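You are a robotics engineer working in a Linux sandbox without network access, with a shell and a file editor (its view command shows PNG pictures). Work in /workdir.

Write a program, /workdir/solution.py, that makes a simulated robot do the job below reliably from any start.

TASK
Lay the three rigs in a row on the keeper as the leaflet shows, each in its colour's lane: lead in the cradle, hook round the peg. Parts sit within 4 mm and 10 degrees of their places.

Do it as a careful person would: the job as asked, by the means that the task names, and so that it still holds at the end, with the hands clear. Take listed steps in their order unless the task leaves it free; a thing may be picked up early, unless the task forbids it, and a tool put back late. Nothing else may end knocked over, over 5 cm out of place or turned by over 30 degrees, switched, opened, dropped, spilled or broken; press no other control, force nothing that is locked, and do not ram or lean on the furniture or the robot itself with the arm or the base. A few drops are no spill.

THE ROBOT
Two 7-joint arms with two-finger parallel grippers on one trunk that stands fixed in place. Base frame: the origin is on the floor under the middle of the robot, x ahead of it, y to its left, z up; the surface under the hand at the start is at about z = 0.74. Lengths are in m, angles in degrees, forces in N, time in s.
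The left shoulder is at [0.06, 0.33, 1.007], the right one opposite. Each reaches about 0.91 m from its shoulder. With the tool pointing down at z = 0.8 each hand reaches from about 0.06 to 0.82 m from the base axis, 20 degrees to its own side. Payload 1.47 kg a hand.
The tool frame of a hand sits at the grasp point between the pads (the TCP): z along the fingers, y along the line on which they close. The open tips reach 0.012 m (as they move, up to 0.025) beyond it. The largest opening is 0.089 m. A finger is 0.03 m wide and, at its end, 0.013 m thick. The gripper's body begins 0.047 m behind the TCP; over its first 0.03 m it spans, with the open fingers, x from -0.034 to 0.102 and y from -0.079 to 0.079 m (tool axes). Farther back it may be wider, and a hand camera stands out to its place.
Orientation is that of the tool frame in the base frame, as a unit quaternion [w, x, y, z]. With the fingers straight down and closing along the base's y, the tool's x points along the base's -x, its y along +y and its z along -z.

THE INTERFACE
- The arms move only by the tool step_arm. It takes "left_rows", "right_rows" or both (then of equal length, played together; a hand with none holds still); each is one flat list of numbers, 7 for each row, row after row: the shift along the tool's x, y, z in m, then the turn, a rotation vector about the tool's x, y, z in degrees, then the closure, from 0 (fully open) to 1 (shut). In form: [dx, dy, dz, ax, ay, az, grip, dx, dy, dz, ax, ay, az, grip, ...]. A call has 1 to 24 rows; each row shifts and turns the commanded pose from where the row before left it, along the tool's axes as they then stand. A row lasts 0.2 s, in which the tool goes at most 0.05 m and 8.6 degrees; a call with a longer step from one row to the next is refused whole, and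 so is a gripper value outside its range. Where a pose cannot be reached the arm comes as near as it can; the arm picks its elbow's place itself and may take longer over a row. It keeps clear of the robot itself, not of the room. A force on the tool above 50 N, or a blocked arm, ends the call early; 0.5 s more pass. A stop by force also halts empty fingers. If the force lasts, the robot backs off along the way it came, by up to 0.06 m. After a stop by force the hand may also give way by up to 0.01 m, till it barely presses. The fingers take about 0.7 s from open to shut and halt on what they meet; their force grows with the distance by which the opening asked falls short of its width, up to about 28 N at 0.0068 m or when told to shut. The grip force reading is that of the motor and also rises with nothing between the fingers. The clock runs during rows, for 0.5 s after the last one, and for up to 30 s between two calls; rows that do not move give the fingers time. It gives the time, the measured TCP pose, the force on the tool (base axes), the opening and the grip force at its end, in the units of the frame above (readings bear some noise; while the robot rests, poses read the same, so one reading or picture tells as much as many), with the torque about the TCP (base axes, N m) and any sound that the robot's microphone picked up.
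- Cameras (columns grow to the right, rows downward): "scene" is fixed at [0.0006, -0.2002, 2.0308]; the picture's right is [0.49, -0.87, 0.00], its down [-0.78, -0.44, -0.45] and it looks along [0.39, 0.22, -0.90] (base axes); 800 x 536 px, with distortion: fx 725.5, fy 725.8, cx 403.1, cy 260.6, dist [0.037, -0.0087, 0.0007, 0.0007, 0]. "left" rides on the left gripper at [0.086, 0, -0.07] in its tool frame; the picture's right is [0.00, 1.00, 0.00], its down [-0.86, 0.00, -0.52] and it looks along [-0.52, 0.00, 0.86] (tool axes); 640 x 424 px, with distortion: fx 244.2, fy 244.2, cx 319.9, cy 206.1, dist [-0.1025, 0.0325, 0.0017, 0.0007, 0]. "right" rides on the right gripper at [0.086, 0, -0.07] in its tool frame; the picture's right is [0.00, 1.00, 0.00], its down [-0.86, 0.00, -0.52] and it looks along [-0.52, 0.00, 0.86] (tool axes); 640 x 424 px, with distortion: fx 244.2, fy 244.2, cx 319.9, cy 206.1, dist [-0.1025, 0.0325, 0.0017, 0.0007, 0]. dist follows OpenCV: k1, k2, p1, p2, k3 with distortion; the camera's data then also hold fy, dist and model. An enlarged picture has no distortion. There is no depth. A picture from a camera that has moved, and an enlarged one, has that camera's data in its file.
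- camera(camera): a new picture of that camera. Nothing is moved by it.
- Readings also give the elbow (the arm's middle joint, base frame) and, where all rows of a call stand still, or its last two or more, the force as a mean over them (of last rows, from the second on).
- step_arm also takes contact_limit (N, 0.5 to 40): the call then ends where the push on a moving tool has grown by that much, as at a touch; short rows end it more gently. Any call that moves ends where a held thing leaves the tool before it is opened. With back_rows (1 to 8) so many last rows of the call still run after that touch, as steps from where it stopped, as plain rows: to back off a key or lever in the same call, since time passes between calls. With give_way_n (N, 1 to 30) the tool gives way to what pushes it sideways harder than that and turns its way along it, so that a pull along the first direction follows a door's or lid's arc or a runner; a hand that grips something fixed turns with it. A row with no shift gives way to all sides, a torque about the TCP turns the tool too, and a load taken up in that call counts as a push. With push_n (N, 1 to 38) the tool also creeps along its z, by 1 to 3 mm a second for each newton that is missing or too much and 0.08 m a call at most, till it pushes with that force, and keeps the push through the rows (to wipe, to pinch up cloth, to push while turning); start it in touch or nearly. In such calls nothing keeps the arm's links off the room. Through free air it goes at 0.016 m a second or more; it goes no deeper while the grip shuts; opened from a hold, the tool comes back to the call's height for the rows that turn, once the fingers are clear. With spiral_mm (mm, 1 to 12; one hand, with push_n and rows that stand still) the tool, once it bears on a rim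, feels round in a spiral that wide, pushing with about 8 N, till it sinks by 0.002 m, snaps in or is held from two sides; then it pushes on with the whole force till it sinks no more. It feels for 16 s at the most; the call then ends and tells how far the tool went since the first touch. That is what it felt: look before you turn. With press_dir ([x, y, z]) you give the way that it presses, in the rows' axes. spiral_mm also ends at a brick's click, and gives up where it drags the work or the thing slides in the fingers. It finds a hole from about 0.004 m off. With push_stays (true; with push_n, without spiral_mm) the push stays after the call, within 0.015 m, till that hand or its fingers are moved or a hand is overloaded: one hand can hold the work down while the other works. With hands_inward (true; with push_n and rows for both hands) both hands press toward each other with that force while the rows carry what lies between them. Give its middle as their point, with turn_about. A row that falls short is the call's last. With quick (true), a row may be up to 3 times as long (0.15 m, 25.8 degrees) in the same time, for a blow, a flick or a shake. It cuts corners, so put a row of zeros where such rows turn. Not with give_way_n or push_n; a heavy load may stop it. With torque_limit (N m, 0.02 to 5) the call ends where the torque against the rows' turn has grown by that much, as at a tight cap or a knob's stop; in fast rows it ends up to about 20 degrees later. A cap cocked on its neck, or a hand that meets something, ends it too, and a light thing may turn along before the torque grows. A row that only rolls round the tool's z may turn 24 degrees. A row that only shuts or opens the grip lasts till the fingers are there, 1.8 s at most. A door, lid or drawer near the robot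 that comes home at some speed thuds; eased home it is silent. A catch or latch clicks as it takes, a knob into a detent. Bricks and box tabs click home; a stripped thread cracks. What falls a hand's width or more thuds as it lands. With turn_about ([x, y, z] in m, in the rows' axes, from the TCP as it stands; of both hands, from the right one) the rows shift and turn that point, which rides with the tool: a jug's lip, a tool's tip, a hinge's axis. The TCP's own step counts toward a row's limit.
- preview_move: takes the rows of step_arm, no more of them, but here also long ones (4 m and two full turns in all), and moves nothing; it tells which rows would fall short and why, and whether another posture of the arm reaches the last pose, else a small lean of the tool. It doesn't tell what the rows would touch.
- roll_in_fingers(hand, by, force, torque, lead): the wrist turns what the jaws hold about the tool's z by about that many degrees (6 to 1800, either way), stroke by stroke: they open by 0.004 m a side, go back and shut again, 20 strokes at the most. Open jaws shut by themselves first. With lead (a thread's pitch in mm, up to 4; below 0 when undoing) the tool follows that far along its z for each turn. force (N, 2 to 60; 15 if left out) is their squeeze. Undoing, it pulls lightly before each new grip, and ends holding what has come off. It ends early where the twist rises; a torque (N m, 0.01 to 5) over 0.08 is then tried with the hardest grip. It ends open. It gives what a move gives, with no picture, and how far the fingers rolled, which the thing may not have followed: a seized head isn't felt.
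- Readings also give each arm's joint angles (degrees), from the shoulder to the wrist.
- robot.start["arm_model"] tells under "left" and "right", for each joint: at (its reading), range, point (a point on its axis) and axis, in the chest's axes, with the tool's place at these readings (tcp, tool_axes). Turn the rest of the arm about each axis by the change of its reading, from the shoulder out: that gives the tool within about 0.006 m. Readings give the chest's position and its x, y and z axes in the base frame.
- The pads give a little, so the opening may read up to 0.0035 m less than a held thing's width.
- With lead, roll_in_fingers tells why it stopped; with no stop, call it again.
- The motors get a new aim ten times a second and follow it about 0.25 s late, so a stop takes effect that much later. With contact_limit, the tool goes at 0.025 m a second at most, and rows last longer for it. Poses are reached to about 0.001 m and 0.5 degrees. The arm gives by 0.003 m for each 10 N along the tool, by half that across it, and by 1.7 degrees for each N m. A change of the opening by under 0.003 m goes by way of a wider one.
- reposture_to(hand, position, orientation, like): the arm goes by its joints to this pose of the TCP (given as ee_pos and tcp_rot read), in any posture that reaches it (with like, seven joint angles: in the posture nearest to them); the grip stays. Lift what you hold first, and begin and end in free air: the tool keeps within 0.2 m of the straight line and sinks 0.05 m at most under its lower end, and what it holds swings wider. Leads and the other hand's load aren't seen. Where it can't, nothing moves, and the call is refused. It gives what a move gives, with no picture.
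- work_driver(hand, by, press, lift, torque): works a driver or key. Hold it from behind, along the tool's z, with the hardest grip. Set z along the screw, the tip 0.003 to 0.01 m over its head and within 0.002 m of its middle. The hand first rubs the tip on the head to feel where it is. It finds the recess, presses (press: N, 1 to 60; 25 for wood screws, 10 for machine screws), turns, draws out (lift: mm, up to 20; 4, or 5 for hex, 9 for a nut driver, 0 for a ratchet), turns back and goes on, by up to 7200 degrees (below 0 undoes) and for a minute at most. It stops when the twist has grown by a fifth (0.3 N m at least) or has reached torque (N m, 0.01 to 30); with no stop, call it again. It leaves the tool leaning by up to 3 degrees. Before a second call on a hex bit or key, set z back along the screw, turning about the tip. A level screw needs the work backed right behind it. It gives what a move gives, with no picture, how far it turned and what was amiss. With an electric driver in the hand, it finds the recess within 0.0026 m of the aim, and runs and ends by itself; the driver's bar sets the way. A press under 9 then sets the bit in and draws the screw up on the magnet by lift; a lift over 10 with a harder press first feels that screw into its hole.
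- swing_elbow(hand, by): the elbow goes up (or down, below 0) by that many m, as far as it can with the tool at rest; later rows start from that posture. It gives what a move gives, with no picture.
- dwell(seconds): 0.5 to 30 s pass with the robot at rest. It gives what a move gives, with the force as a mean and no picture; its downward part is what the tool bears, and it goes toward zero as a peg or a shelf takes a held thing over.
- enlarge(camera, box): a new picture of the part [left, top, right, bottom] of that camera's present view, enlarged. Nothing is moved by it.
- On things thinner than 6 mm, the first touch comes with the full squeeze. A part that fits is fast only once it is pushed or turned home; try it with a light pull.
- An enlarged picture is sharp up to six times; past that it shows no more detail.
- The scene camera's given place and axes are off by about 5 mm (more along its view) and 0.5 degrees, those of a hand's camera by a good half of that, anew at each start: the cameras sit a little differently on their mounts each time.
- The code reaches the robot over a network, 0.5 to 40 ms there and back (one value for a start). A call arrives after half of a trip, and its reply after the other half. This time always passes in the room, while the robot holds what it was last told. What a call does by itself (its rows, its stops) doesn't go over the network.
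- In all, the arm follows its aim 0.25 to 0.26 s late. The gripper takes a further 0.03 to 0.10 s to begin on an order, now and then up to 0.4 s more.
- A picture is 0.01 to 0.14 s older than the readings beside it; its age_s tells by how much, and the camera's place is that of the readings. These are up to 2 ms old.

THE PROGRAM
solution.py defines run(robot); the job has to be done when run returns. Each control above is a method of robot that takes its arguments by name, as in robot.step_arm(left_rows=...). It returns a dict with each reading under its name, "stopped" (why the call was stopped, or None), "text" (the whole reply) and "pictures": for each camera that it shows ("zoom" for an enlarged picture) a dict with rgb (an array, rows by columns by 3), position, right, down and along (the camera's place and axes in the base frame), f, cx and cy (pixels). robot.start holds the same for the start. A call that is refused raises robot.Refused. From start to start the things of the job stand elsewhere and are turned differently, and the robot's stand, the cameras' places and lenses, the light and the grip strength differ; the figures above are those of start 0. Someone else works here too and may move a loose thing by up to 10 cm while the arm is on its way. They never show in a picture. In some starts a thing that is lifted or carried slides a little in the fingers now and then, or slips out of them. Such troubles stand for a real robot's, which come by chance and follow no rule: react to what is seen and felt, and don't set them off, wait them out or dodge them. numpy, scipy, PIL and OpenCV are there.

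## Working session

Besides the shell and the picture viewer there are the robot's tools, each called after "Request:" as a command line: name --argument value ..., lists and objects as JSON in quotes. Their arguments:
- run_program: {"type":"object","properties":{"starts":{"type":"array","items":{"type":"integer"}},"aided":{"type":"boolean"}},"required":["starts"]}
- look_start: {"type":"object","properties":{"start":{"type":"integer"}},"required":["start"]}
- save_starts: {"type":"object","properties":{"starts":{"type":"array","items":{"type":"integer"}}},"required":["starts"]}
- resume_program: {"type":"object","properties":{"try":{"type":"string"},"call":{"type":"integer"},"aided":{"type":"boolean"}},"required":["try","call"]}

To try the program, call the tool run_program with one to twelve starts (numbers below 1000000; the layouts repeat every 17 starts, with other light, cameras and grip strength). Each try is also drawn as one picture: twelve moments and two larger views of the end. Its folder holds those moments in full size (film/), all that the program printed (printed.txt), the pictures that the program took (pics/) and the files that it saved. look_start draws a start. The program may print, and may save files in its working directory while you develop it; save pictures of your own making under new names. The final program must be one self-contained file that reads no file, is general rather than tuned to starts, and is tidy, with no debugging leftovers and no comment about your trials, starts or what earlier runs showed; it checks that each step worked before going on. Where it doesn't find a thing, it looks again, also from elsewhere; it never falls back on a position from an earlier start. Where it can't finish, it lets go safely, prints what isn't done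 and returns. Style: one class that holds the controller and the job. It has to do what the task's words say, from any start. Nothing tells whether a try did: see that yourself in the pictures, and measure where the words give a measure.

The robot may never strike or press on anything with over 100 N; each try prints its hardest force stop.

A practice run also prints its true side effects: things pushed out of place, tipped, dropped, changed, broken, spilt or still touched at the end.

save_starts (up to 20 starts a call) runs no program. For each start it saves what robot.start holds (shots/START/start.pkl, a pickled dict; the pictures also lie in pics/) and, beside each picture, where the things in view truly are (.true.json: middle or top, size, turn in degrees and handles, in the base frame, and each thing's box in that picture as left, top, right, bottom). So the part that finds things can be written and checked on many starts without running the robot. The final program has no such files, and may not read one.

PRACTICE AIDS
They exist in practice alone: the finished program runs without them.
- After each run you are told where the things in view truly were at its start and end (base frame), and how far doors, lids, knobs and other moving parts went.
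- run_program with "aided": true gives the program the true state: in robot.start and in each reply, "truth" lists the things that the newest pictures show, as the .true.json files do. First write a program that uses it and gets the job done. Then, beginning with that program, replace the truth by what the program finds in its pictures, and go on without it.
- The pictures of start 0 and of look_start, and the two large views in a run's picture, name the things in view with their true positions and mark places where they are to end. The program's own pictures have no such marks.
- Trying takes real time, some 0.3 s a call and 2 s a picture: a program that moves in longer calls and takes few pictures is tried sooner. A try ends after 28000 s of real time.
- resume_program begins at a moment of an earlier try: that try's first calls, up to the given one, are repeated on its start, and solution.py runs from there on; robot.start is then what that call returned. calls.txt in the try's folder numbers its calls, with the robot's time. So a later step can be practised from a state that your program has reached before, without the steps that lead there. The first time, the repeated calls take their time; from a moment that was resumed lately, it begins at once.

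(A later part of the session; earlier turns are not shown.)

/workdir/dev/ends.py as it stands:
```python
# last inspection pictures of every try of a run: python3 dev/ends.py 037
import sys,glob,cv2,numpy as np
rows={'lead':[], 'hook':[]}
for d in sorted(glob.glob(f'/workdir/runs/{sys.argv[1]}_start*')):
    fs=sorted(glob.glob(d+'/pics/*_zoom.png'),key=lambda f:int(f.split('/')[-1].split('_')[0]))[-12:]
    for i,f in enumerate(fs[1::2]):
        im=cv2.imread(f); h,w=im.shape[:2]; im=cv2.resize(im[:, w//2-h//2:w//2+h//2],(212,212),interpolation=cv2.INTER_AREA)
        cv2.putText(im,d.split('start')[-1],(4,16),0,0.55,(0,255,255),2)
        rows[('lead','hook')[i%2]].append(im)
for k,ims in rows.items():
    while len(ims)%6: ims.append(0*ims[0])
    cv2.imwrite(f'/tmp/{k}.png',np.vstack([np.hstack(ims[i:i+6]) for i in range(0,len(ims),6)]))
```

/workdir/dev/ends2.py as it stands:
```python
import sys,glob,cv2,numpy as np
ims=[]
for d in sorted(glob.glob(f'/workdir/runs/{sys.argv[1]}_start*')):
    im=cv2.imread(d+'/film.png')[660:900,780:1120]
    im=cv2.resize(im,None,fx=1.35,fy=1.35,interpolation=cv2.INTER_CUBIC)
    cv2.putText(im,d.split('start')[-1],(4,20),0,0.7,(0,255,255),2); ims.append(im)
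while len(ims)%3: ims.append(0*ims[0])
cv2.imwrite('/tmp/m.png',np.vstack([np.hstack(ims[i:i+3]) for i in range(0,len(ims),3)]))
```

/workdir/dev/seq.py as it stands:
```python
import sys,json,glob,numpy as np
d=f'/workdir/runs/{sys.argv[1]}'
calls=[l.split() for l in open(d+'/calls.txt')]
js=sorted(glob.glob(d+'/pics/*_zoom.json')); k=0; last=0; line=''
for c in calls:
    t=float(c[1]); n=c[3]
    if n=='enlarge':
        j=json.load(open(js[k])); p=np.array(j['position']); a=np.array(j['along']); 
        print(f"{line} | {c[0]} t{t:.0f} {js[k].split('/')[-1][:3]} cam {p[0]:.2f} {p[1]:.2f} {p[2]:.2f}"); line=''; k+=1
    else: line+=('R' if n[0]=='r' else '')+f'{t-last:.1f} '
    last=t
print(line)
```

View /workdir/runs/042_start214/film.png

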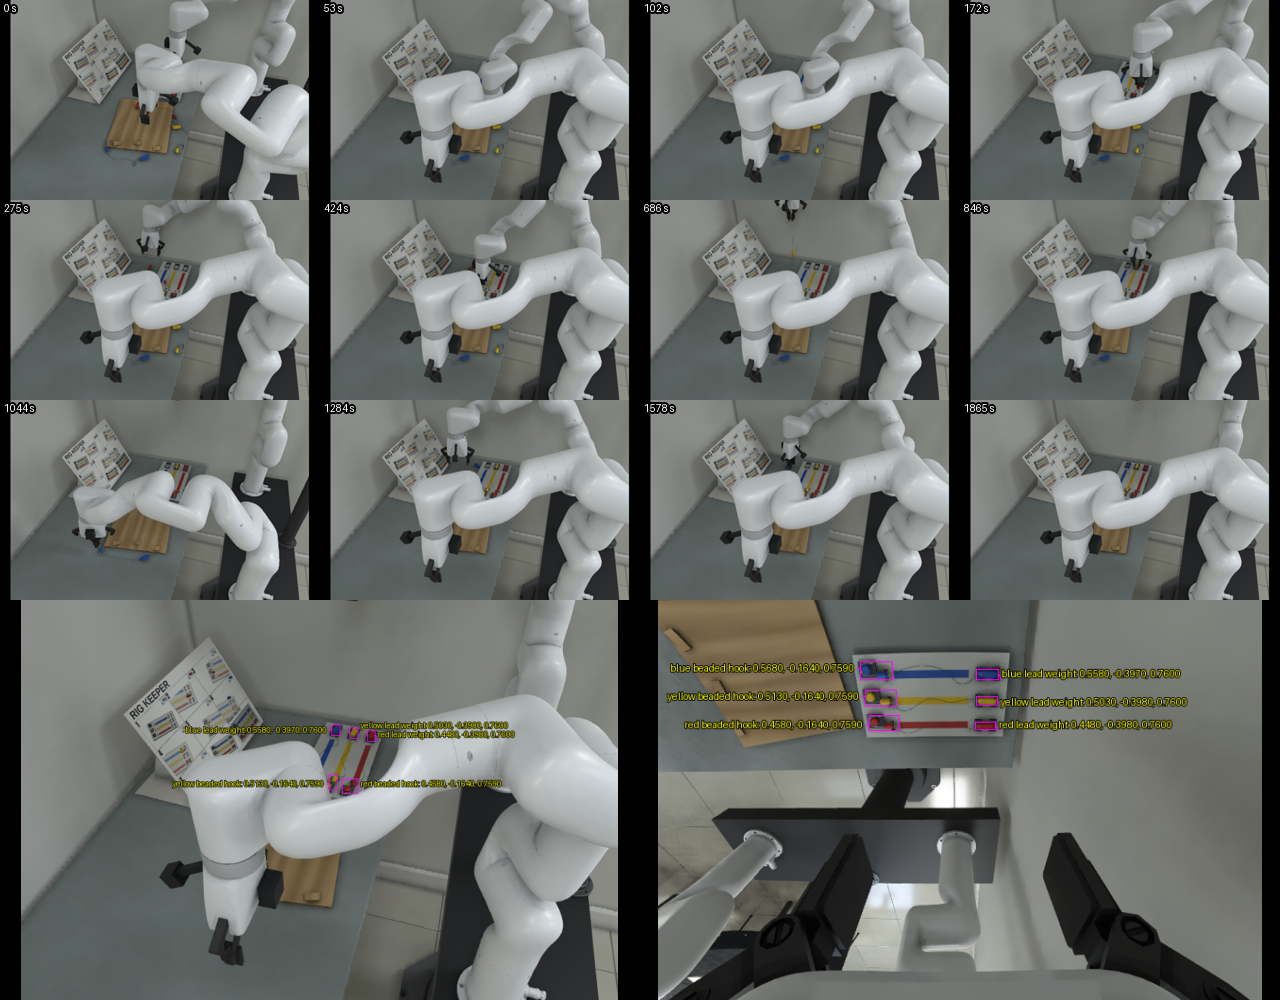

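```bash
cd /workdir && cmp solution.py runs/042_start214/solution.py && echo same; python3 dev/seq.py 042_start214 | awk -F'|' '{n=split($1,a," "); print n, $2}' | awk '{printf "%s:%s[%s](%s,%s,%s) ", $3,$4,$1,$6,$7,$8; if(NR%5==0) print ""}' | cut -c1-220
```

```text
same
t7:006[4](0.45,-0.17,1.19) t10:009[2](0.50,-0.24,1.09) t15:015[4](0.50,-0.17,0.96) t20:020[3](0.55,-0.28,1.05) t24:025[3](0.50,-0.39,0.96) 
t28:029[3](0.50,-0.29,1.02) t35:033[2](0.44,0.15,1.21) t37:036[2](0.56,0.15,1.21) t43:040[2](0.52,-0.05,1.15) t48:045[3](0.34,0.01,0.90) 
t50:048[2](0.38,0.04,0.90) t71:066[13](0.33,-0.01,0.90) t73:069[2](0.36,0.02,0.90) t89:085[12](0.32,-0.00,0.90) t91:088[2](0.35,0.03,0.90) 
t96:092[2](0.34,0.01,0.90) t98:095[2](0.37,0.04,0.90) t117:100[12](0.60,-0.11,0.90) t119:100[2](0.64,-0.10,0.90) t124:101[2](0.57,-0.35,0.90) 
t126:101[2](0.59,-0.34,0.90) t154:102[15](0.58,-0.34,0.88) t156:102[2](0.58,-0.34,0.88) t186:103[13](0.56,-0.31,0.88) t211:104[15](0.59,-0.28,0.91) 
t213:104[2](0.53,-0.28,0.91) t236:104[11](0.50,-0.17,0.96) t263:105[12](0.51,-0.30,0.91) t265:105[2](0.56,-0.30,0.91) t273:106[4](0.50,-0.17,0.96) 
t275:106[2](0.60,-0.27,0.91) t284:107[7](0.55,-0.27,0.91) t285:107[1](0.50,-0.17,0.96) t306:108[14](0.59,-0.28,0.91) t308:108[2](0.53,-0.28,0.91) 
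t331:109[11](0.56,-0.31,0.88) t357:109[12](0.51,-0.31,0.92) t359:110[2](0.56,-0.31,0.92) t366:111[4](0.50,-0.31,0.92) t368:111[2](0.54,-0.31,0.91) 
t378:111[7](0.32,-0.01,0.90) t379:113[1](0.59,-0.28,0.91) t400:114[14](0.53,-0.28,0.92) t402:114[2](0.56,-0.31,0.88) t432:114[22](0.36,0.02,0.90) 
t436:115[3](0.57,-0.15,0.90) t442:115[4](0.61,-0.13,0.90) t445:116[2](0.65,-0.30,1.15) t467:118[10](0.62,-0.10,0.90) t494:118[13](0.66,-0.10,0.90) 
t496:118[2](0.33,-0.01,0.90) t503:119[5](0.64,-0.30,0.90) t505:119[2](0.68,-0.31,0.90) t514:120[6](0.69,-0.28,0.88) t515:120[1](0.69,-0.28,0.88) 
t528:121[6](0.56,-0.12,1.21) t537:121[7](0.36,0.02,0.90) t543:122[4](0.56,-0.24,1.21) t546:122[2](0.59,-0.12,0.90) t548:123[2](0.62,-0.10,0.90) 
t566:123[9](0.60,-0.34,0.90) t569:123[2](0.61,-0.37,0.90) t591:126[12](0.62,-0.09,0.90) t600:126[7](0.66,-0.10,0.90) t603:126[2](0.60,-0.29,0.90) 
t609:127[5](0.64,-0.28,0.90) t612:128[2](0.64,-0.25,0.88) t629:128[11](0.64,-0.25,0.88) t631:128[2](0.56,-0.31,0.88) t638:129[4](0.59,-0.28,0.91) 
t640:129[2](0.53,-0.28,0.92) t644:130[2](0.60,-0.12,0.90) t652:130[3](0.65,-0.12,0.90) t655:131[2](0.63,-0.11,0.90) t687:132[15](0.67,-0.11,0.90) 
t713:133[13](0.66,-0.11,0.90) t715:133[2](0.70,-0.12,0.90) t722:134[5](0.55,-0.08,0.86) t724:135[2](0.59,-0.12,0.91) t733:135[7](0.53,-0.12,0.91) 
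t734:136[1](0.59,-0.28,0.91) t757:136[15](0.53,-0.28,0.92) t760:137[2](0.59,-0.12,0.91) t783:138[13](0.53,-0.12,0.91) t808:138[12](0.48,-0.28,0.91) 
t811:139[2](0.42,-0.28,0.91) t817:139[5](0.48,-0.12,0.91) t820:140[2](0.42,-0.12,0.91) t829:140[7](0.53,-0.28,0.92) t830:140[1](0.57,-0.08,0.91) 
t841:141[5](0.47,-0.28,0.91) t850:141[7](0.53,-0.12,0.91) t852:142[2](0.47,-0.12,0.91) t860:142[5](0.59,-0.28,0.91) t863:143[2](0.53,-0.28,0.91) 
t888:143[14](0.59,-0.12,0.91) t898:143[7](0.62,-0.08,0.91) t900:144[2](0.53,-0.12,0.91) t908:160[5](0.66,-0.08,1.17) t910:178[2](0.62,-0.11,0.90) 
t926:181[10](0.66,-0.11,0.90) t928:195[2](0.66,-0.30,1.14) t933:210[3](0.49,-0.18,0.91) t935:213[2](0.54,-0.19,0.92) t939:218[2](0.62,-0.31,0.90) 
t950:222[6](0.66,-0.31,0.90) t953:230[2](0.66,-0.27,0.88) t959:232[3](0.66,-0.27,0.88) t962:249[2](0.47,-0.19,0.91) t986:252[17](0.51,-0.18,0.91) 
t988:265[2](0.67,-0.30,1.15) t1004:279[12](0.50,-0.18,0.92) t1007:282[2](0.54,-0.19,0.92) t1023:288[12](0.59,-0.32,0.90) t1026:291[2](0.64,-0.32,0.90) 
t1050:299[15](0.63,-0.28,0.88) t1052:301[2](0.63,-0.28,0.88) t1080:317[17](0.48,-0.19,0.91) t1084:321[2](0.53,-0.19,0.91) t1096:345[7](0.56,-0.24,1.21) 
t1099:349[2](0.44,-0.24,1.21) t1156:354[28](0.47,-0.26,0.91) t1158:357[2](0.48,-0.22,0.91) t1165:369[3](0.68,-0.29,1.15) t1167:384[2](0.49,-0.18,0.92) 
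t1172:388[3](0.54,-0.19,0.92) t1174:394[2](0.59,-0.33,0.90) t1203:397[13](0.62,-0.32,0.90) t1230:404[13](0.60,-0.30,0.88) t1232:406[2](0.60,-0.30,0.88) 
t1240:414[5](0.45,-0.31,0.88) t1248:422[7](0.48,-0.28,0.91) t1272:427[18](0.42,-0.28,0.91) t1276:430[3](0.49,-0.18,0.91) t1280:433[2](0.54,-0.19,0.91) 
t1282:444[2](0.51,-0.18,0.91) t1291:447[5](0.55,-0.19,0.91) t1293:461[2](0.44,-0.08,0.86) t1322:469[18](0.48,-0.12,0.91) t1325:472[2](0.42,-0.12,0.91) 
t1333:478[5](0.48,-0.28,0.91) t1335:482[2](0.42,-0.28,0.92) t1344:494[7](0.48,-0.12,0.91) t1345:497[1](0.42,-0.12,0.91) t1356:502[7](0.44,0.15,1.21) 
t1366:505[7](0.56,0.15,1.21) t1368:508[2](0.37,0.11,1.15) t1372:513[3](0.32,0.13,0.90) t1379:516[4](0.36,0.14,0.90) t1381:533[2](0.65,-0.29,1.14) 
t1388:547[4](0.62,-0.10,0.90) t1393:550[5](0.66,-0.11,0.91) t1396:556[2](0.64,-0.30,0.90) t1400:560[3](0.68,-0.31,0.90) t1414:568[9](0.68,-0.28,0.88) 
t1416:570[2](0.68,-0.28,0.88) t1421:586[4](0.63,-0.09,0.90) t1426:589[3](0.67,-0.10,0.90) t1428:604[2](0.66,-0.30,1.14) t1448:618[13](0.62,-0.10,0.90) 
t1450:621[2](0.66,-0.10,0.90) t1480:627[18](0.62,-0.30,0.90) t1486:630[5](0.67,-0.31,0.90) t1488:638[2](0.67,-0.27,0.88) t1497:640[5](0.67,-0.27,0.88) 
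t1499:646[2](0.50,-0.31,0.88) t1523:655[11](0.53,-0.28,0.92) t1547:658[12](0.47,-0.28,0.91) t1550:664[2](0.59,-0.13,0.90) t1556:667[5](0.64,-0.14,0.90) 
t1559:682[2](0.49,-0.08,0.86) t1568:691[7](0.53,-0.12,0.91) t1569:694[1](0.47,-0.12,0.91) t1588:700[13](0.53,-0.28,0.91) t1591:703[3](0.47,-0.28,0.91) 
t1597:714[4](0.53,-0.12,0.91) t1600:717[2](0.47,-0.12,0.91) t1611:721[5](0.44,0.15,1.21) t1613:724[2](0.56,0.15,1.21) t1644:727[20](0.55,0.24,1.15) 
t1646:735[2](0.42,-0.06,1.05) t1654:738[5](0.46,-0.04,1.11) t1656:742[2](0.65,0.19,0.90) t1665:745[6](0.69,0.22,0.90) t1666:763[1](0.67,0.20,0.90) 
t1674:766[5](0.71,0.22,0.90) t1684:780[7](0.66,0.22,0.90) t1686:783[2](0.70,0.23,0.90) t1694:796[5](0.67,0.21,0.90) t1696:799[2](0.71,0.24,0.90) 
t1715:816[9](0.41,0.26,0.90) t1718:819[2](0.44,0.23,0.90) t1735:837[9](0.44,0.15,1.21) t1738:840[2](0.56,0.15,1.21) t1758:848[12](0.59,0.33,0.90) 
t1767:852[7](0.60,0.36,0.90) t1770:881[2](0.59,-0.05,0.91) t1776:885[5](0.62,-0.02,0.91) t1778:889[2](0.44,0.15,1.21) t1795:892[10](0.56,0.15,1.21) 
t1797:896[2](0.48,0.16,0.91) t1805:899[5](0.51,0.13,0.91) t1807:913[2](0.68,-0.29,1.15) t1815:928[6](0.62,-0.10,0.90) t1819:931[2](0.66,-0.11,0.90) 
t1825:937[5](0.59,-0.33,0.90) t1828:945[2](0.62,-0.33,0.90) t1839:964[8](0.56,-0.12,1.21) t1841:968[2](0.56,-0.24,1.21) t1847:971[5](0.60,-0.11,0.90) 
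t1850:974[2](0.64,-0.10,0.90) t1857:981[5](0.65,-0.44,0.90) t1859:984[2](0.68,-0.42,0.90) :[4](,,) 
```

```bash
cd /workdir; cmp solution.py dev/final_b.py && echo same; wc -l solution.py; ls runs | tail -5; python3 -c "import ast;ast.parse(open('solution.py').read());print('ok')"
```

```text
same
1554 solution.py
042_start220
042_start221
042_start222
042_start223
043_start219
ok
```

Request:
run_program --starts '[224,225,226,227,228,241,242,243,244,245,258,231]'

```text
start 224: the program ran to its end; ended at 1253 s after 888 calls; force stops 0; side effects: none; picture: runs/044_start224/film.png
truly, at the start (base frame, m): red beaded hook middle [0.622, 0.248, 0.753], turned -145.0 degrees; red lead weight middle [0.668, 0.096, 0.748], turned -60.0 degrees; yellow beaded hook middle [0.328, 0.077, 0.745], turned -132.0 degrees; yellow lead weight middle [0.467, 0.038, 0.757], turned 24.0 degrees; blue beaded hook middle [0.392, 0.073, 0.754], turned -169.0 degrees; blue lead weight middle [0.407, 0.037, 0.758], turned 93.0 degrees; rig keeper middle [0.46, -0.28, 0.753], turned -90.0 degrees; blue rig braid middle [0.421, 0.071, 0.751]; yellow rig braid middle [0.375, 0.064, 0.748]; rig parts board middle [0.506, 0.083, 0.747], turned -95.0 degrees; red rig braid middle [0.628, 0.176, 0.75]; rig leaflet middle [0.834, -0.081, 0.873], turned -96.0 degrees
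truly, at the end (base frame, m): red beaded hook middle [0.408, -0.164, 0.759], turned -90.0 degrees; red lead weight middle [0.397, -0.397, 0.76], turned -90.0 degrees; yellow beaded hook middle [0.463, -0.164, 0.759], turned -89.0 degrees; yellow lead weight middle [0.454, -0.397, 0.76], turned -90.0 degrees; blue beaded hook middle [0.518, -0.164, 0.759], turned -90.0 degrees; blue lead weight middle [0.508, -0.397, 0.76], turned -91.0 degrees

start 225: the program ran to its end; ended at 1237 s after 923 calls; force stops 0; side effects: none; picture: runs/044_start225/film.png
truly, at the start (base frame, m): red beaded hook middle [0.52, 0.117, 0.749], turned -33.0 degrees; red lead weight middle [0.555, -0.035, 0.748], turned 16.0 degrees; yellow beaded hook middle [0.214, 0.14, 0.749], turned 173.0 degrees; yellow lead weight middle [0.349, 0.251, 0.748], turned -8.0 degrees; blue beaded hook middle [0.303, 0.163, 0.754], turned -90.0 degrees; blue lead weight middle [0.354, 0.071, 0.758], turned -131.0 degrees; blue rig braid middle [0.352, 0.099, 0.75]; rig parts board middle [0.37, 0.075, 0.747], turned -90.0 degrees; red rig braid middle [0.505, 0.031, 0.749]; rig keeper middle [0.36, -0.28, 0.753], turned -90.0 degrees; yellow rig braid middle [0.255, 0.203, 0.747]; rig leaflet middle [0.735, -0.094, 0.873], turned -95.0 degrees
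truly, at the end (base frame, m): red beaded hook middle [0.308, -0.164, 0.759], turned -90.0 degrees; red lead weight middle [0.299, -0.397, 0.76], turned -91.0 degrees; yellow beaded hook middle [0.362, -0.163, 0.759], turned -88.0 degrees; yellow lead weight middle [0.353, -0.396, 0.76], turned -90.0 degrees; blue beaded hook middle [0.418, -0.164, 0.759], turned -90.0 degrees; blue lead weight middle [0.409, -0.397, 0.76], turned -90.0 degrees

start 226: the program ran to its end; ended at 1380 s after 1018 calls; force stops 0; side effects: none; picture: runs/044_start226/film.png
truly, at the start (base frame, m): red beaded hook middle [0.378, 0.147, 0.754], turned 139.0 degrees; red lead weight middle [0.451, 0.034, 0.757], turned 177.0 degrees; yellow beaded hook middle [0.349, 0.243, 0.745], turned 1.0 degrees; yellow lead weight middle [0.526, 0.133, 0.748], turned -119.0 degrees; blue beaded hook middle [0.287, 0.153, 0.754], turned 73.0 degrees; blue lead weight middle [0.354, 0.017, 0.758], turned 129.0 degrees; yellow rig braid middle [0.466, 0.207, 0.743]; red rig braid middle [0.409, 0.095, 0.75]; rig parts board middle [0.339, 0.065, 0.747], turned -89.0 degrees; rig leaflet middle [0.722, -0.116, 0.873], turned -98.0 degrees; blue rig braid middle [0.334, 0.088, 0.75]; rig keeper middle [0.36, -0.33, 0.753], turned -90.0 degrees
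truly, at the end (base frame, m): red beaded hook middle [0.308, -0.211, 0.759], turned -91.0 degrees; red lead weight middle [0.296, -0.444, 0.76], turned -93.0 degrees; yellow beaded hook middle [0.363, -0.211, 0.759], turned -91.0 degrees; yellow lead weight middle [0.351, -0.444, 0.76], turned -91.0 degrees; blue beaded hook middle [0.418, -0.211, 0.759], turned -91.0 degrees; blue lead weight middle [0.406, -0.445, 0.76], turned -90.0 degrees
A part has slipped from the fingers.
A part has slipped from the fingers.
A part has slipped from the fingers.

start 227: the program ran to its end; ended at 917 s after 683 calls; force stops 0; side effects: none; picture: runs/044_start227/film.png
truly, at the start (base frame, m): red beaded hook middle [0.601, 0.01, 0.745], turned 146.0 degrees; red lead weight middle [0.559, 0.136, 0.748], turned 29.0 degrees; yellow beaded hook middle [0.269, 0.207, 0.756], turned -86.0 degrees; yellow lead weight middle [0.285, 0.093, 0.758], turned 11.0 degrees; blue beaded hook middle [0.385, 0.104, 0.754], turned 151.0 degrees; blue lead weight middle [0.306, 0.041, 0.757], turned -64.0 degrees; blue rig braid middle [0.36, 0.078, 0.75]; rig parts board middle [0.357, 0.096, 0.747], turned -93.0 degrees; red rig braid middle [0.565, 0.074, 0.741]; yellow rig braid middle [0.273, 0.109, 0.75]; rig keeper middle [0.36, -0.28, 0.753], turned -90.0 degrees; rig leaflet middle [0.747, -0.111, 0.873], turned -95.0 degrees
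truly, at the end (base frame, m): red beaded hook middle [0.308, -0.164, 0.759], turned -90.0 degrees; red lead weight middle [0.299, -0.397, 0.76], turned -91.0 degrees; yellow beaded hook middle [0.363, -0.164, 0.759], turned -89.0 degrees; yellow lead weight middle [0.353, -0.397, 0.76], turned -91.0 degrees; blue beaded hook middle [0.418, -0.164, 0.759], turned -90.0 degrees; blue lead weight middle [0.408, -0.396, 0.76], turned -90.0 degrees

start 228: the program ran to its end; ended at 852 s after 631 calls; force stops 0; side effects: none; picture: runs/044_start228/film.png
truly, at the start (base frame, m): red beaded hook middle [0.541, 0.171, 0.754], turned -140.0 degrees; red lead weight middle [0.596, 0.085, 0.757], turned -20.0 degrees; yellow beaded hook middle [0.342, 0.203, 0.745], turned 134.0 degrees; yellow lead weight middle [0.439, 0.095, 0.757], turned -145.0 degrees; blue beaded hook middle [0.464, 0.178, 0.754], turned -36.0 degrees; blue lead weight middle [0.46, 0.04, 0.757], turned -151.0 degrees; yellow rig braid middle [0.385, 0.159, 0.745]; blue rig braid middle [0.51, 0.097, 0.75]; red rig braid middle [0.558, 0.11, 0.75]; rig parts board middle [0.539, 0.097, 0.747], turned -91.0 degrees; rig keeper middle [0.51, -0.28, 0.753], turned -90.0 degrees
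truly, at the end (base frame, m): red beaded hook middle [0.458, -0.164, 0.759], turned -90.0 degrees; red lead weight middle [0.449, -0.397, 0.76], turned -90.0 degrees; yellow beaded hook middle [0.513, -0.164, 0.759], turned -90.0 degrees; yellow lead weight middle [0.503, -0.397, 0.76], turned -90.0 degrees; blue beaded hook middle [0.568, -0.164, 0.759], turned -90.0 degrees; blue lead weight middle [0.558, -0.397, 0.76], turned -92.0 degrees

start 241: the program ran to its end; ended at 1499 s after 1081 calls; force stops 1, the hardest at 50 N; side effects: none; picture: runs/044_start241/film.png
truly, at the start (base frame, m): red beaded hook middle [0.622, 0.248, 0.753], turned -145.0 degrees; red lead weight middle [0.668, 0.096, 0.748], turned -60.0 degrees; yellow beaded hook middle [0.328, 0.077, 0.745], turned -132.0 degrees; yellow lead weight middle [0.467, 0.038, 0.757], turned 24.0 degrees; blue beaded hook middle [0.392, 0.073, 0.754], turned -169.0 degrees; blue lead weight middle [0.407, 0.037, 0.758], turned 93.0 degrees; rig keeper middle [0.46, -0.28, 0.753], turned -90.0 degrees; blue rig braid middle [0.421, 0.071, 0.751]; rig parts board middle [0.506, 0.083, 0.747], turned -95.0 degrees; red rig braid middle [0.628, 0.176, 0.75]; yellow rig braid middle [0.375, 0.064, 0.748]
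truly, at the end (base frame, m): red beaded hook middle [0.408, -0.164, 0.759], turned -90.0 degrees; red lead weight middle [0.398, -0.397, 0.76], turned -91.0 degrees; yellow beaded hook middle [0.463, -0.164, 0.759], turned -90.0 degrees; yellow lead weight middle [0.454, -0.397, 0.76], turned -90.0 degrees; blue beaded hook middle [0.518, -0.164, 0.759], turned -89.0 degrees; blue lead weight middle [0.508, -0.397, 0.76], turned -91.0 degrees
A part has slipped from the fingers.
A part has slipped from the fingers.

start 242: the program ran to its end; ended at 1040 s after 756 calls; force stops 0; side effects: none; picture: runs/044_start242/film.png
truly, at the start (base frame, m): red beaded hook middle [0.52, 0.117, 0.749], turned -33.0 degrees; red lead weight middle [0.555, -0.035, 0.748], turned 16.0 degrees; yellow beaded hook middle [0.214, 0.14, 0.749], turned 173.0 degrees; yellow lead weight middle [0.349, 0.251, 0.748], turned -8.0 degrees; blue beaded hook middle [0.303, 0.167, 0.754], turned -100.0 degrees; blue lead weight middle [0.354, 0.071, 0.758], turned -131.0 degrees; blue rig braid middle [0.35, 0.1, 0.751]; rig keeper middle [0.36, -0.28, 0.753], turned -90.0 degrees; rig parts board middle [0.37, 0.075, 0.747], turned -90.0 degrees; red rig braid middle [0.505, 0.031, 0.749]; yellow rig braid middle [0.255, 0.203, 0.747]; rig leaflet middle [0.735, -0.094, 0.873], turned -95.0 degrees
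truly, at the end (base frame, m): red beaded hook middle [0.308, -0.164, 0.759], turned -90.0 degrees; red lead weight middle [0.298, -0.397, 0.76], turned -93.0 degrees; yellow beaded hook middle [0.363, -0.164, 0.759], turned -90.0 degrees; yellow lead weight middle [0.353, -0.397, 0.76], turned -90.0 degrees; blue beaded hook middle [0.418, -0.164, 0.759], turned -90.0 degrees; blue lead weight middle [0.407, -0.397, 0.76], turned -90.0 degrees
A part has slipped from the fingers.
A part has slipped from the fingers.

start 243: the program ran to its end; ended at 1184 s after 896 calls; force stops 0; side effects: none; picture: runs/044_start243/film.png
truly, at the start (base frame, m): red beaded hook middle [0.378, 0.147, 0.754], turned 139.0 degrees; red lead weight middle [0.451, 0.034, 0.757], turned 177.0 degrees; yellow beaded hook middle [0.349, 0.243, 0.745], turned 1.0 degrees; yellow lead weight middle [0.526, 0.133, 0.748], turned -119.0 degrees; blue beaded hook middle [0.287, 0.153, 0.754], turned 73.0 degrees; blue lead weight middle [0.354, 0.017, 0.758], turned 129.0 degrees; yellow rig braid middle [0.466, 0.207, 0.743]; red rig braid middle [0.409, 0.095, 0.75]; rig parts board middle [0.339, 0.065, 0.747], turned -89.0 degrees; blue rig braid middle [0.334, 0.088, 0.75]; rig keeper middle [0.36, -0.33, 0.753], turned -90.0 degrees; rig leaflet middle [0.722, -0.116, 0.873], turned -98.0 degrees
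truly, at the end (base frame, m): red beaded hook middle [0.308, -0.214, 0.759], turned -90.0 degrees; red lead weight middle [0.298, -0.448, 0.76], turned -90.0 degrees; yellow beaded hook middle [0.363, -0.214, 0.759], turned -90.0 degrees; yellow lead weight middle [0.354, -0.447, 0.76], turned -90.0 degrees; blue beaded hook middle [0.418, -0.214, 0.759], turned -90.0 degrees; blue lead weight middle [0.408, -0.447, 0.76], turned -90.0 degrees
A part has slipped from the fingers.
A part has slipped from the fingers.

start 244: the program ran to its end; ended at 952 s after 703 calls; force stops 0; side effects: none; picture: runs/044_start244/film.png
truly, at the start (base frame, m): red beaded hook middle [0.6, 0.012, 0.745], turned 134.0 degrees; red lead weight middle [0.559, 0.135, 0.748], turned 29.0 degrees; yellow beaded hook middle [0.269, 0.207, 0.756], turned -86.0 degrees; yellow lead weight middle [0.285, 0.093, 0.758], turned 11.0 degrees; blue beaded hook middle [0.385, 0.104, 0.754], turned 151.0 degrees; blue lead weight middle [0.306, 0.041, 0.757], turned -64.0 degrees; rig keeper middle [0.36, -0.28, 0.753], turned -90.0 degrees; rig parts board middle [0.357, 0.096, 0.747], turned -93.0 degrees; blue rig braid middle [0.36, 0.078, 0.75]; yellow rig braid middle [0.273, 0.109, 0.75]; red rig braid middle [0.567, 0.074, 0.743]; rig leaflet middle [0.747, -0.112, 0.873], turned -95.0 degrees
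truly, at the end (base frame, m): red beaded hook middle [0.308, -0.164, 0.759], turned -90.0 degrees; red lead weight middle [0.298, -0.398, 0.76], turned -91.0 degrees; yellow beaded hook middle [0.363, -0.164, 0.759], turned -90.0 degrees; yellow lead weight middle [0.353, -0.397, 0.76], turned -92.0 degrees; blue beaded hook middle [0.418, -0.165, 0.759], turned -90.0 degrees; blue lead weight middle [0.408, -0.397, 0.76], turned -91.0 degrees

start 245: the program ran to its end; ended at 955 s after 717 calls; force stops 0; side effects: none; picture: runs/044_start245/film.png
truly, at the start (base frame, m): red beaded hook middle [0.541, 0.171, 0.754], turned -140.0 degrees; red lead weight middle [0.596, 0.085, 0.757], turned -20.0 degrees; yellow beaded hook middle [0.342, 0.203, 0.745], turned 134.0 degrees; yellow lead weight middle [0.439, 0.095, 0.757], turned -145.0 degrees; blue beaded hook middle [0.464, 0.178, 0.754], turned -36.0 degrees; blue lead weight middle [0.46, 0.04, 0.757], turned -151.0 degrees; rig keeper middle [0.51, -0.28, 0.753], turned -90.0 degrees; blue rig braid middle [0.51, 0.097, 0.75]; rig parts board middle [0.539, 0.097, 0.747], turned -91.0 degrees; red rig braid middle [0.558, 0.11, 0.75]; yellow rig braid middle [0.385, 0.159, 0.745]
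truly, at the end (base frame, m): red beaded hook middle [0.458, -0.165, 0.759], turned -89.0 degrees; red lead weight middle [0.448, -0.397, 0.76], turned -90.0 degrees; yellow beaded hook middle [0.513, -0.164, 0.759], turned -90.0 degrees; yellow lead weight middle [0.502, -0.397, 0.76], turned -90.0 degrees; blue beaded hook middle [0.568, -0.164, 0.759], turned -90.0 degrees; blue lead weight middle [0.557, -0.397, 0.76], turned -90.0 degrees

start 258: the program ran to its end; ended at 1114 s after 776 calls; force stops 0; side effects: none; picture: runs/044_start258/film.png
truly, at the start (base frame, m): red beaded hook middle [0.622, 0.248, 0.753], turned -145.0 degrees; red lead weight middle [0.668, 0.096, 0.748], turned -60.0 degrees; yellow beaded hook middle [0.328, 0.077, 0.745], turned -132.0 degrees; yellow lead weight middle [0.467, 0.038, 0.757], turned 24.0 degrees; blue beaded hook middle [0.392, 0.073, 0.754], turned -169.0 degrees; blue lead weight middle [0.407, 0.037, 0.758], turned 93.0 degrees; rig keeper middle [0.46, -0.28, 0.753], turned -90.0 degrees; blue rig braid middle [0.421, 0.071, 0.751]; yellow rig braid middle [0.375, 0.064, 0.748]; rig parts board middle [0.506, 0.083, 0.747], turned -95.0 degrees; red rig braid middle [0.628, 0.176, 0.75]
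truly, at the end (base frame, m): red beaded hook middle [0.408, -0.164, 0.759], turned -90.0 degrees; red lead weight middle [0.399, -0.397, 0.76], turned -91.0 degrees; yellow beaded hook middle [0.463, -0.164, 0.759], turned -90.0 degrees; yellow lead weight middle [0.453, -0.397, 0.76], turned -91.0 degrees; blue beaded hook middle [0.518, -0.165, 0.759], turned -90.0 degrees; blue lead weight middle [0.507, -0.397, 0.76], turned -90.0 degrees

start 231: the program ran to its end; ended at 1099 s after 833 calls; force stops 0; side effects: none; picture: runs/044_start231/film.png
truly, at the start (base frame, m): red beaded hook middle [0.416, 0.01, 0.745], turned -45.0 degrees; red lead weight middle [0.616, -0.017, 0.757], turned -86.0 degrees; yellow beaded hook middle [0.35, 0.177, 0.745], turned 71.0 degrees; yellow lead weight middle [0.39, 0.063, 0.748], turned 22.0 degrees; blue beaded hook middle [0.656, 0.256, 0.75], turned 121.0 degrees; blue lead weight middle [0.486, 0.271, 0.748], turned -139.0 degrees; red rig braid middle [0.522, -0.026, 0.75]; rig keeper middle [0.51, -0.28, 0.753], turned -90.0 degrees; yellow rig braid middle [0.337, 0.134, 0.737]; rig parts board middle [0.56, 0.083, 0.747], turned -82.0 degrees; blue rig braid middle [0.562, 0.299, 0.742]
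truly, at the end (base frame, m): red beaded hook middle [0.458, -0.164, 0.759], turned -90.0 degrees; red lead weight middle [0.448, -0.398, 0.76], turned -90.0 degrees; yellow beaded hook middle [0.513, -0.164, 0.759], turned -90.0 degrees; yellow lead weight middle [0.503, -0.397, 0.76], turned -90.0 degrees; blue beaded hook middle [0.568, -0.164, 0.759], turned -90.0 degrees; blue lead weight middle [0.558, -0.397, 0.76], turned -91.0 degrees
```

```bash
cd /workdir; python3 dev/ends.py 044; python3 dev/ends2.py 044; for d in runs/044_*; do echo "== $d"; cat $d/printed.txt | tail -20; done
```

```text
== runs/044_start224
== runs/044_start225
== runs/044_start226
A part has slipped from the fingers.
A part has slipped from the fingers.
A part has slipped from the fingers.
== runs/044_start227
== runs/044_start228
== runs/044_start231
== runs/044_start241
A part has slipped from the fingers.
A part has slipped from the fingers.
== runs/044_start242
A part has slipped from the fingers.
A part has slipped from the fingers.
== runs/044_start243
A part has slipped from the fingers.
A part has slipped from the fingers.
== runs/044_start244
== runs/044_start245
== runs/044_start258
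```

View /tmp/hook.png

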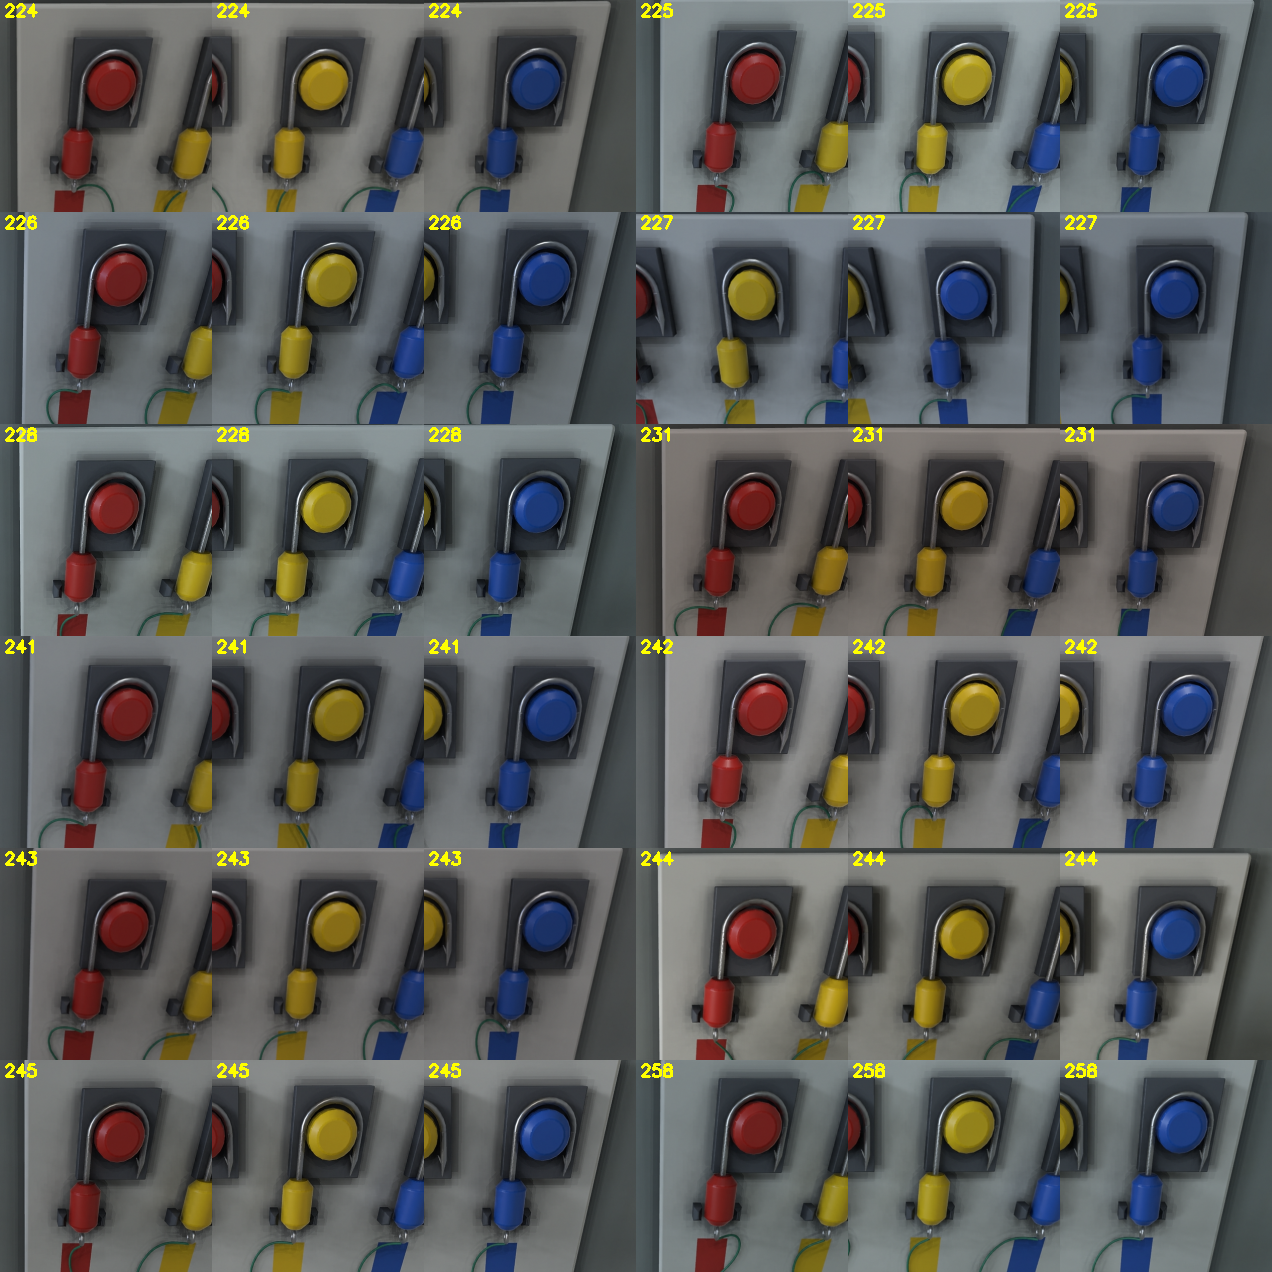

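View /tmp/lead.png

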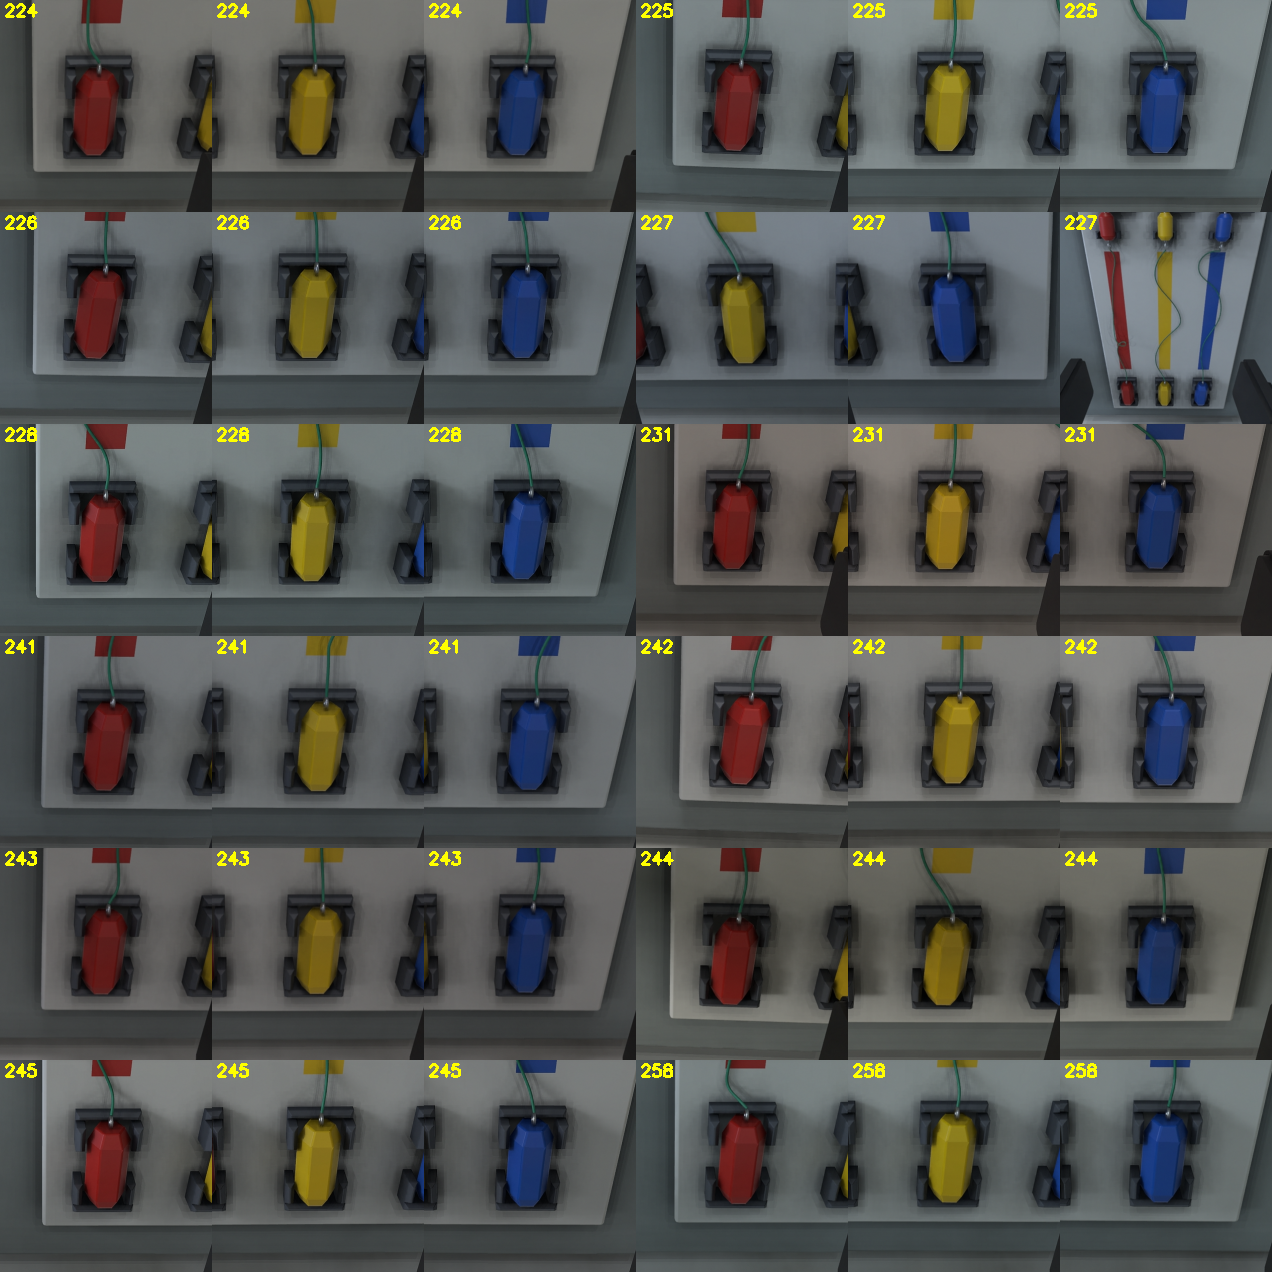

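View /tmp/m.png

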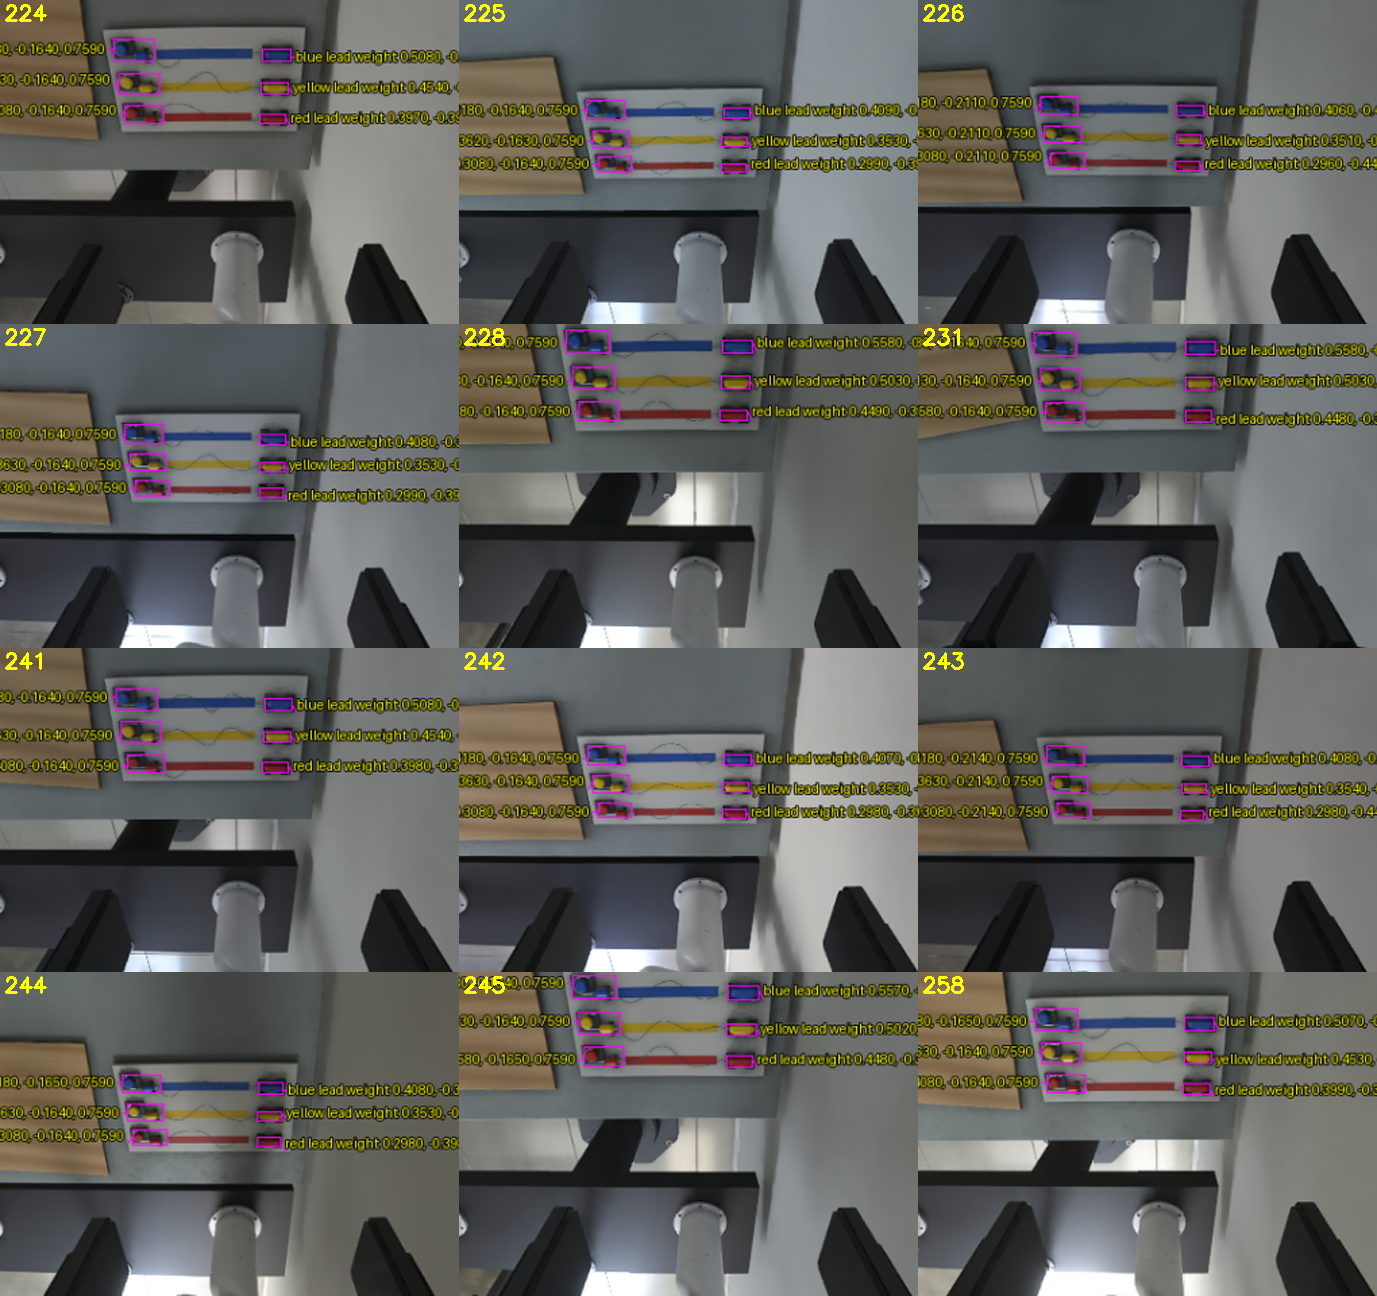

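```bash
cd /workdir; ls runs/044_start241 | head; ls runs/044_start241/pics | tail -5; head -5 runs/044_start241/calls.txt; grep -n -i "stop\|force" runs/044_start241/calls.txt | head; grep -n -i "stop" runs/042_start219/calls.txt | head; ls runs/044_start227/pics | tail -12; ls runs/044_start226/pics | tail -12
```

```text
calls.txt
film
film.png
pics
printed.txt
solution.py
990_zoom.png
993_zoom.json
993_zoom.png
999_zoom.json
999_zoom.png
1 3.3 s reposture_to
2 5.8 s reposture_to
3 6.7 s step_arm
4 6.7 s enlarge
5 8.2 s step_arm
712_zoom.json
712_zoom.png
718_zoom.json
718_zoom.png
721_zoom.json
721_zoom.png
727_zoom.json
727_zoom.png
731_zoom.json
731_zoom.png
734_zoom.json
734_zoom.png
962_zoom.json
962_zoom.png
968_zoom.json
968_zoom.png
971_zoom.json
971_zoom.png
987_zoom.json
987_zoom.png
995_zoom.json
995_zoom.png
998_zoom.json
998_zoom.png
```

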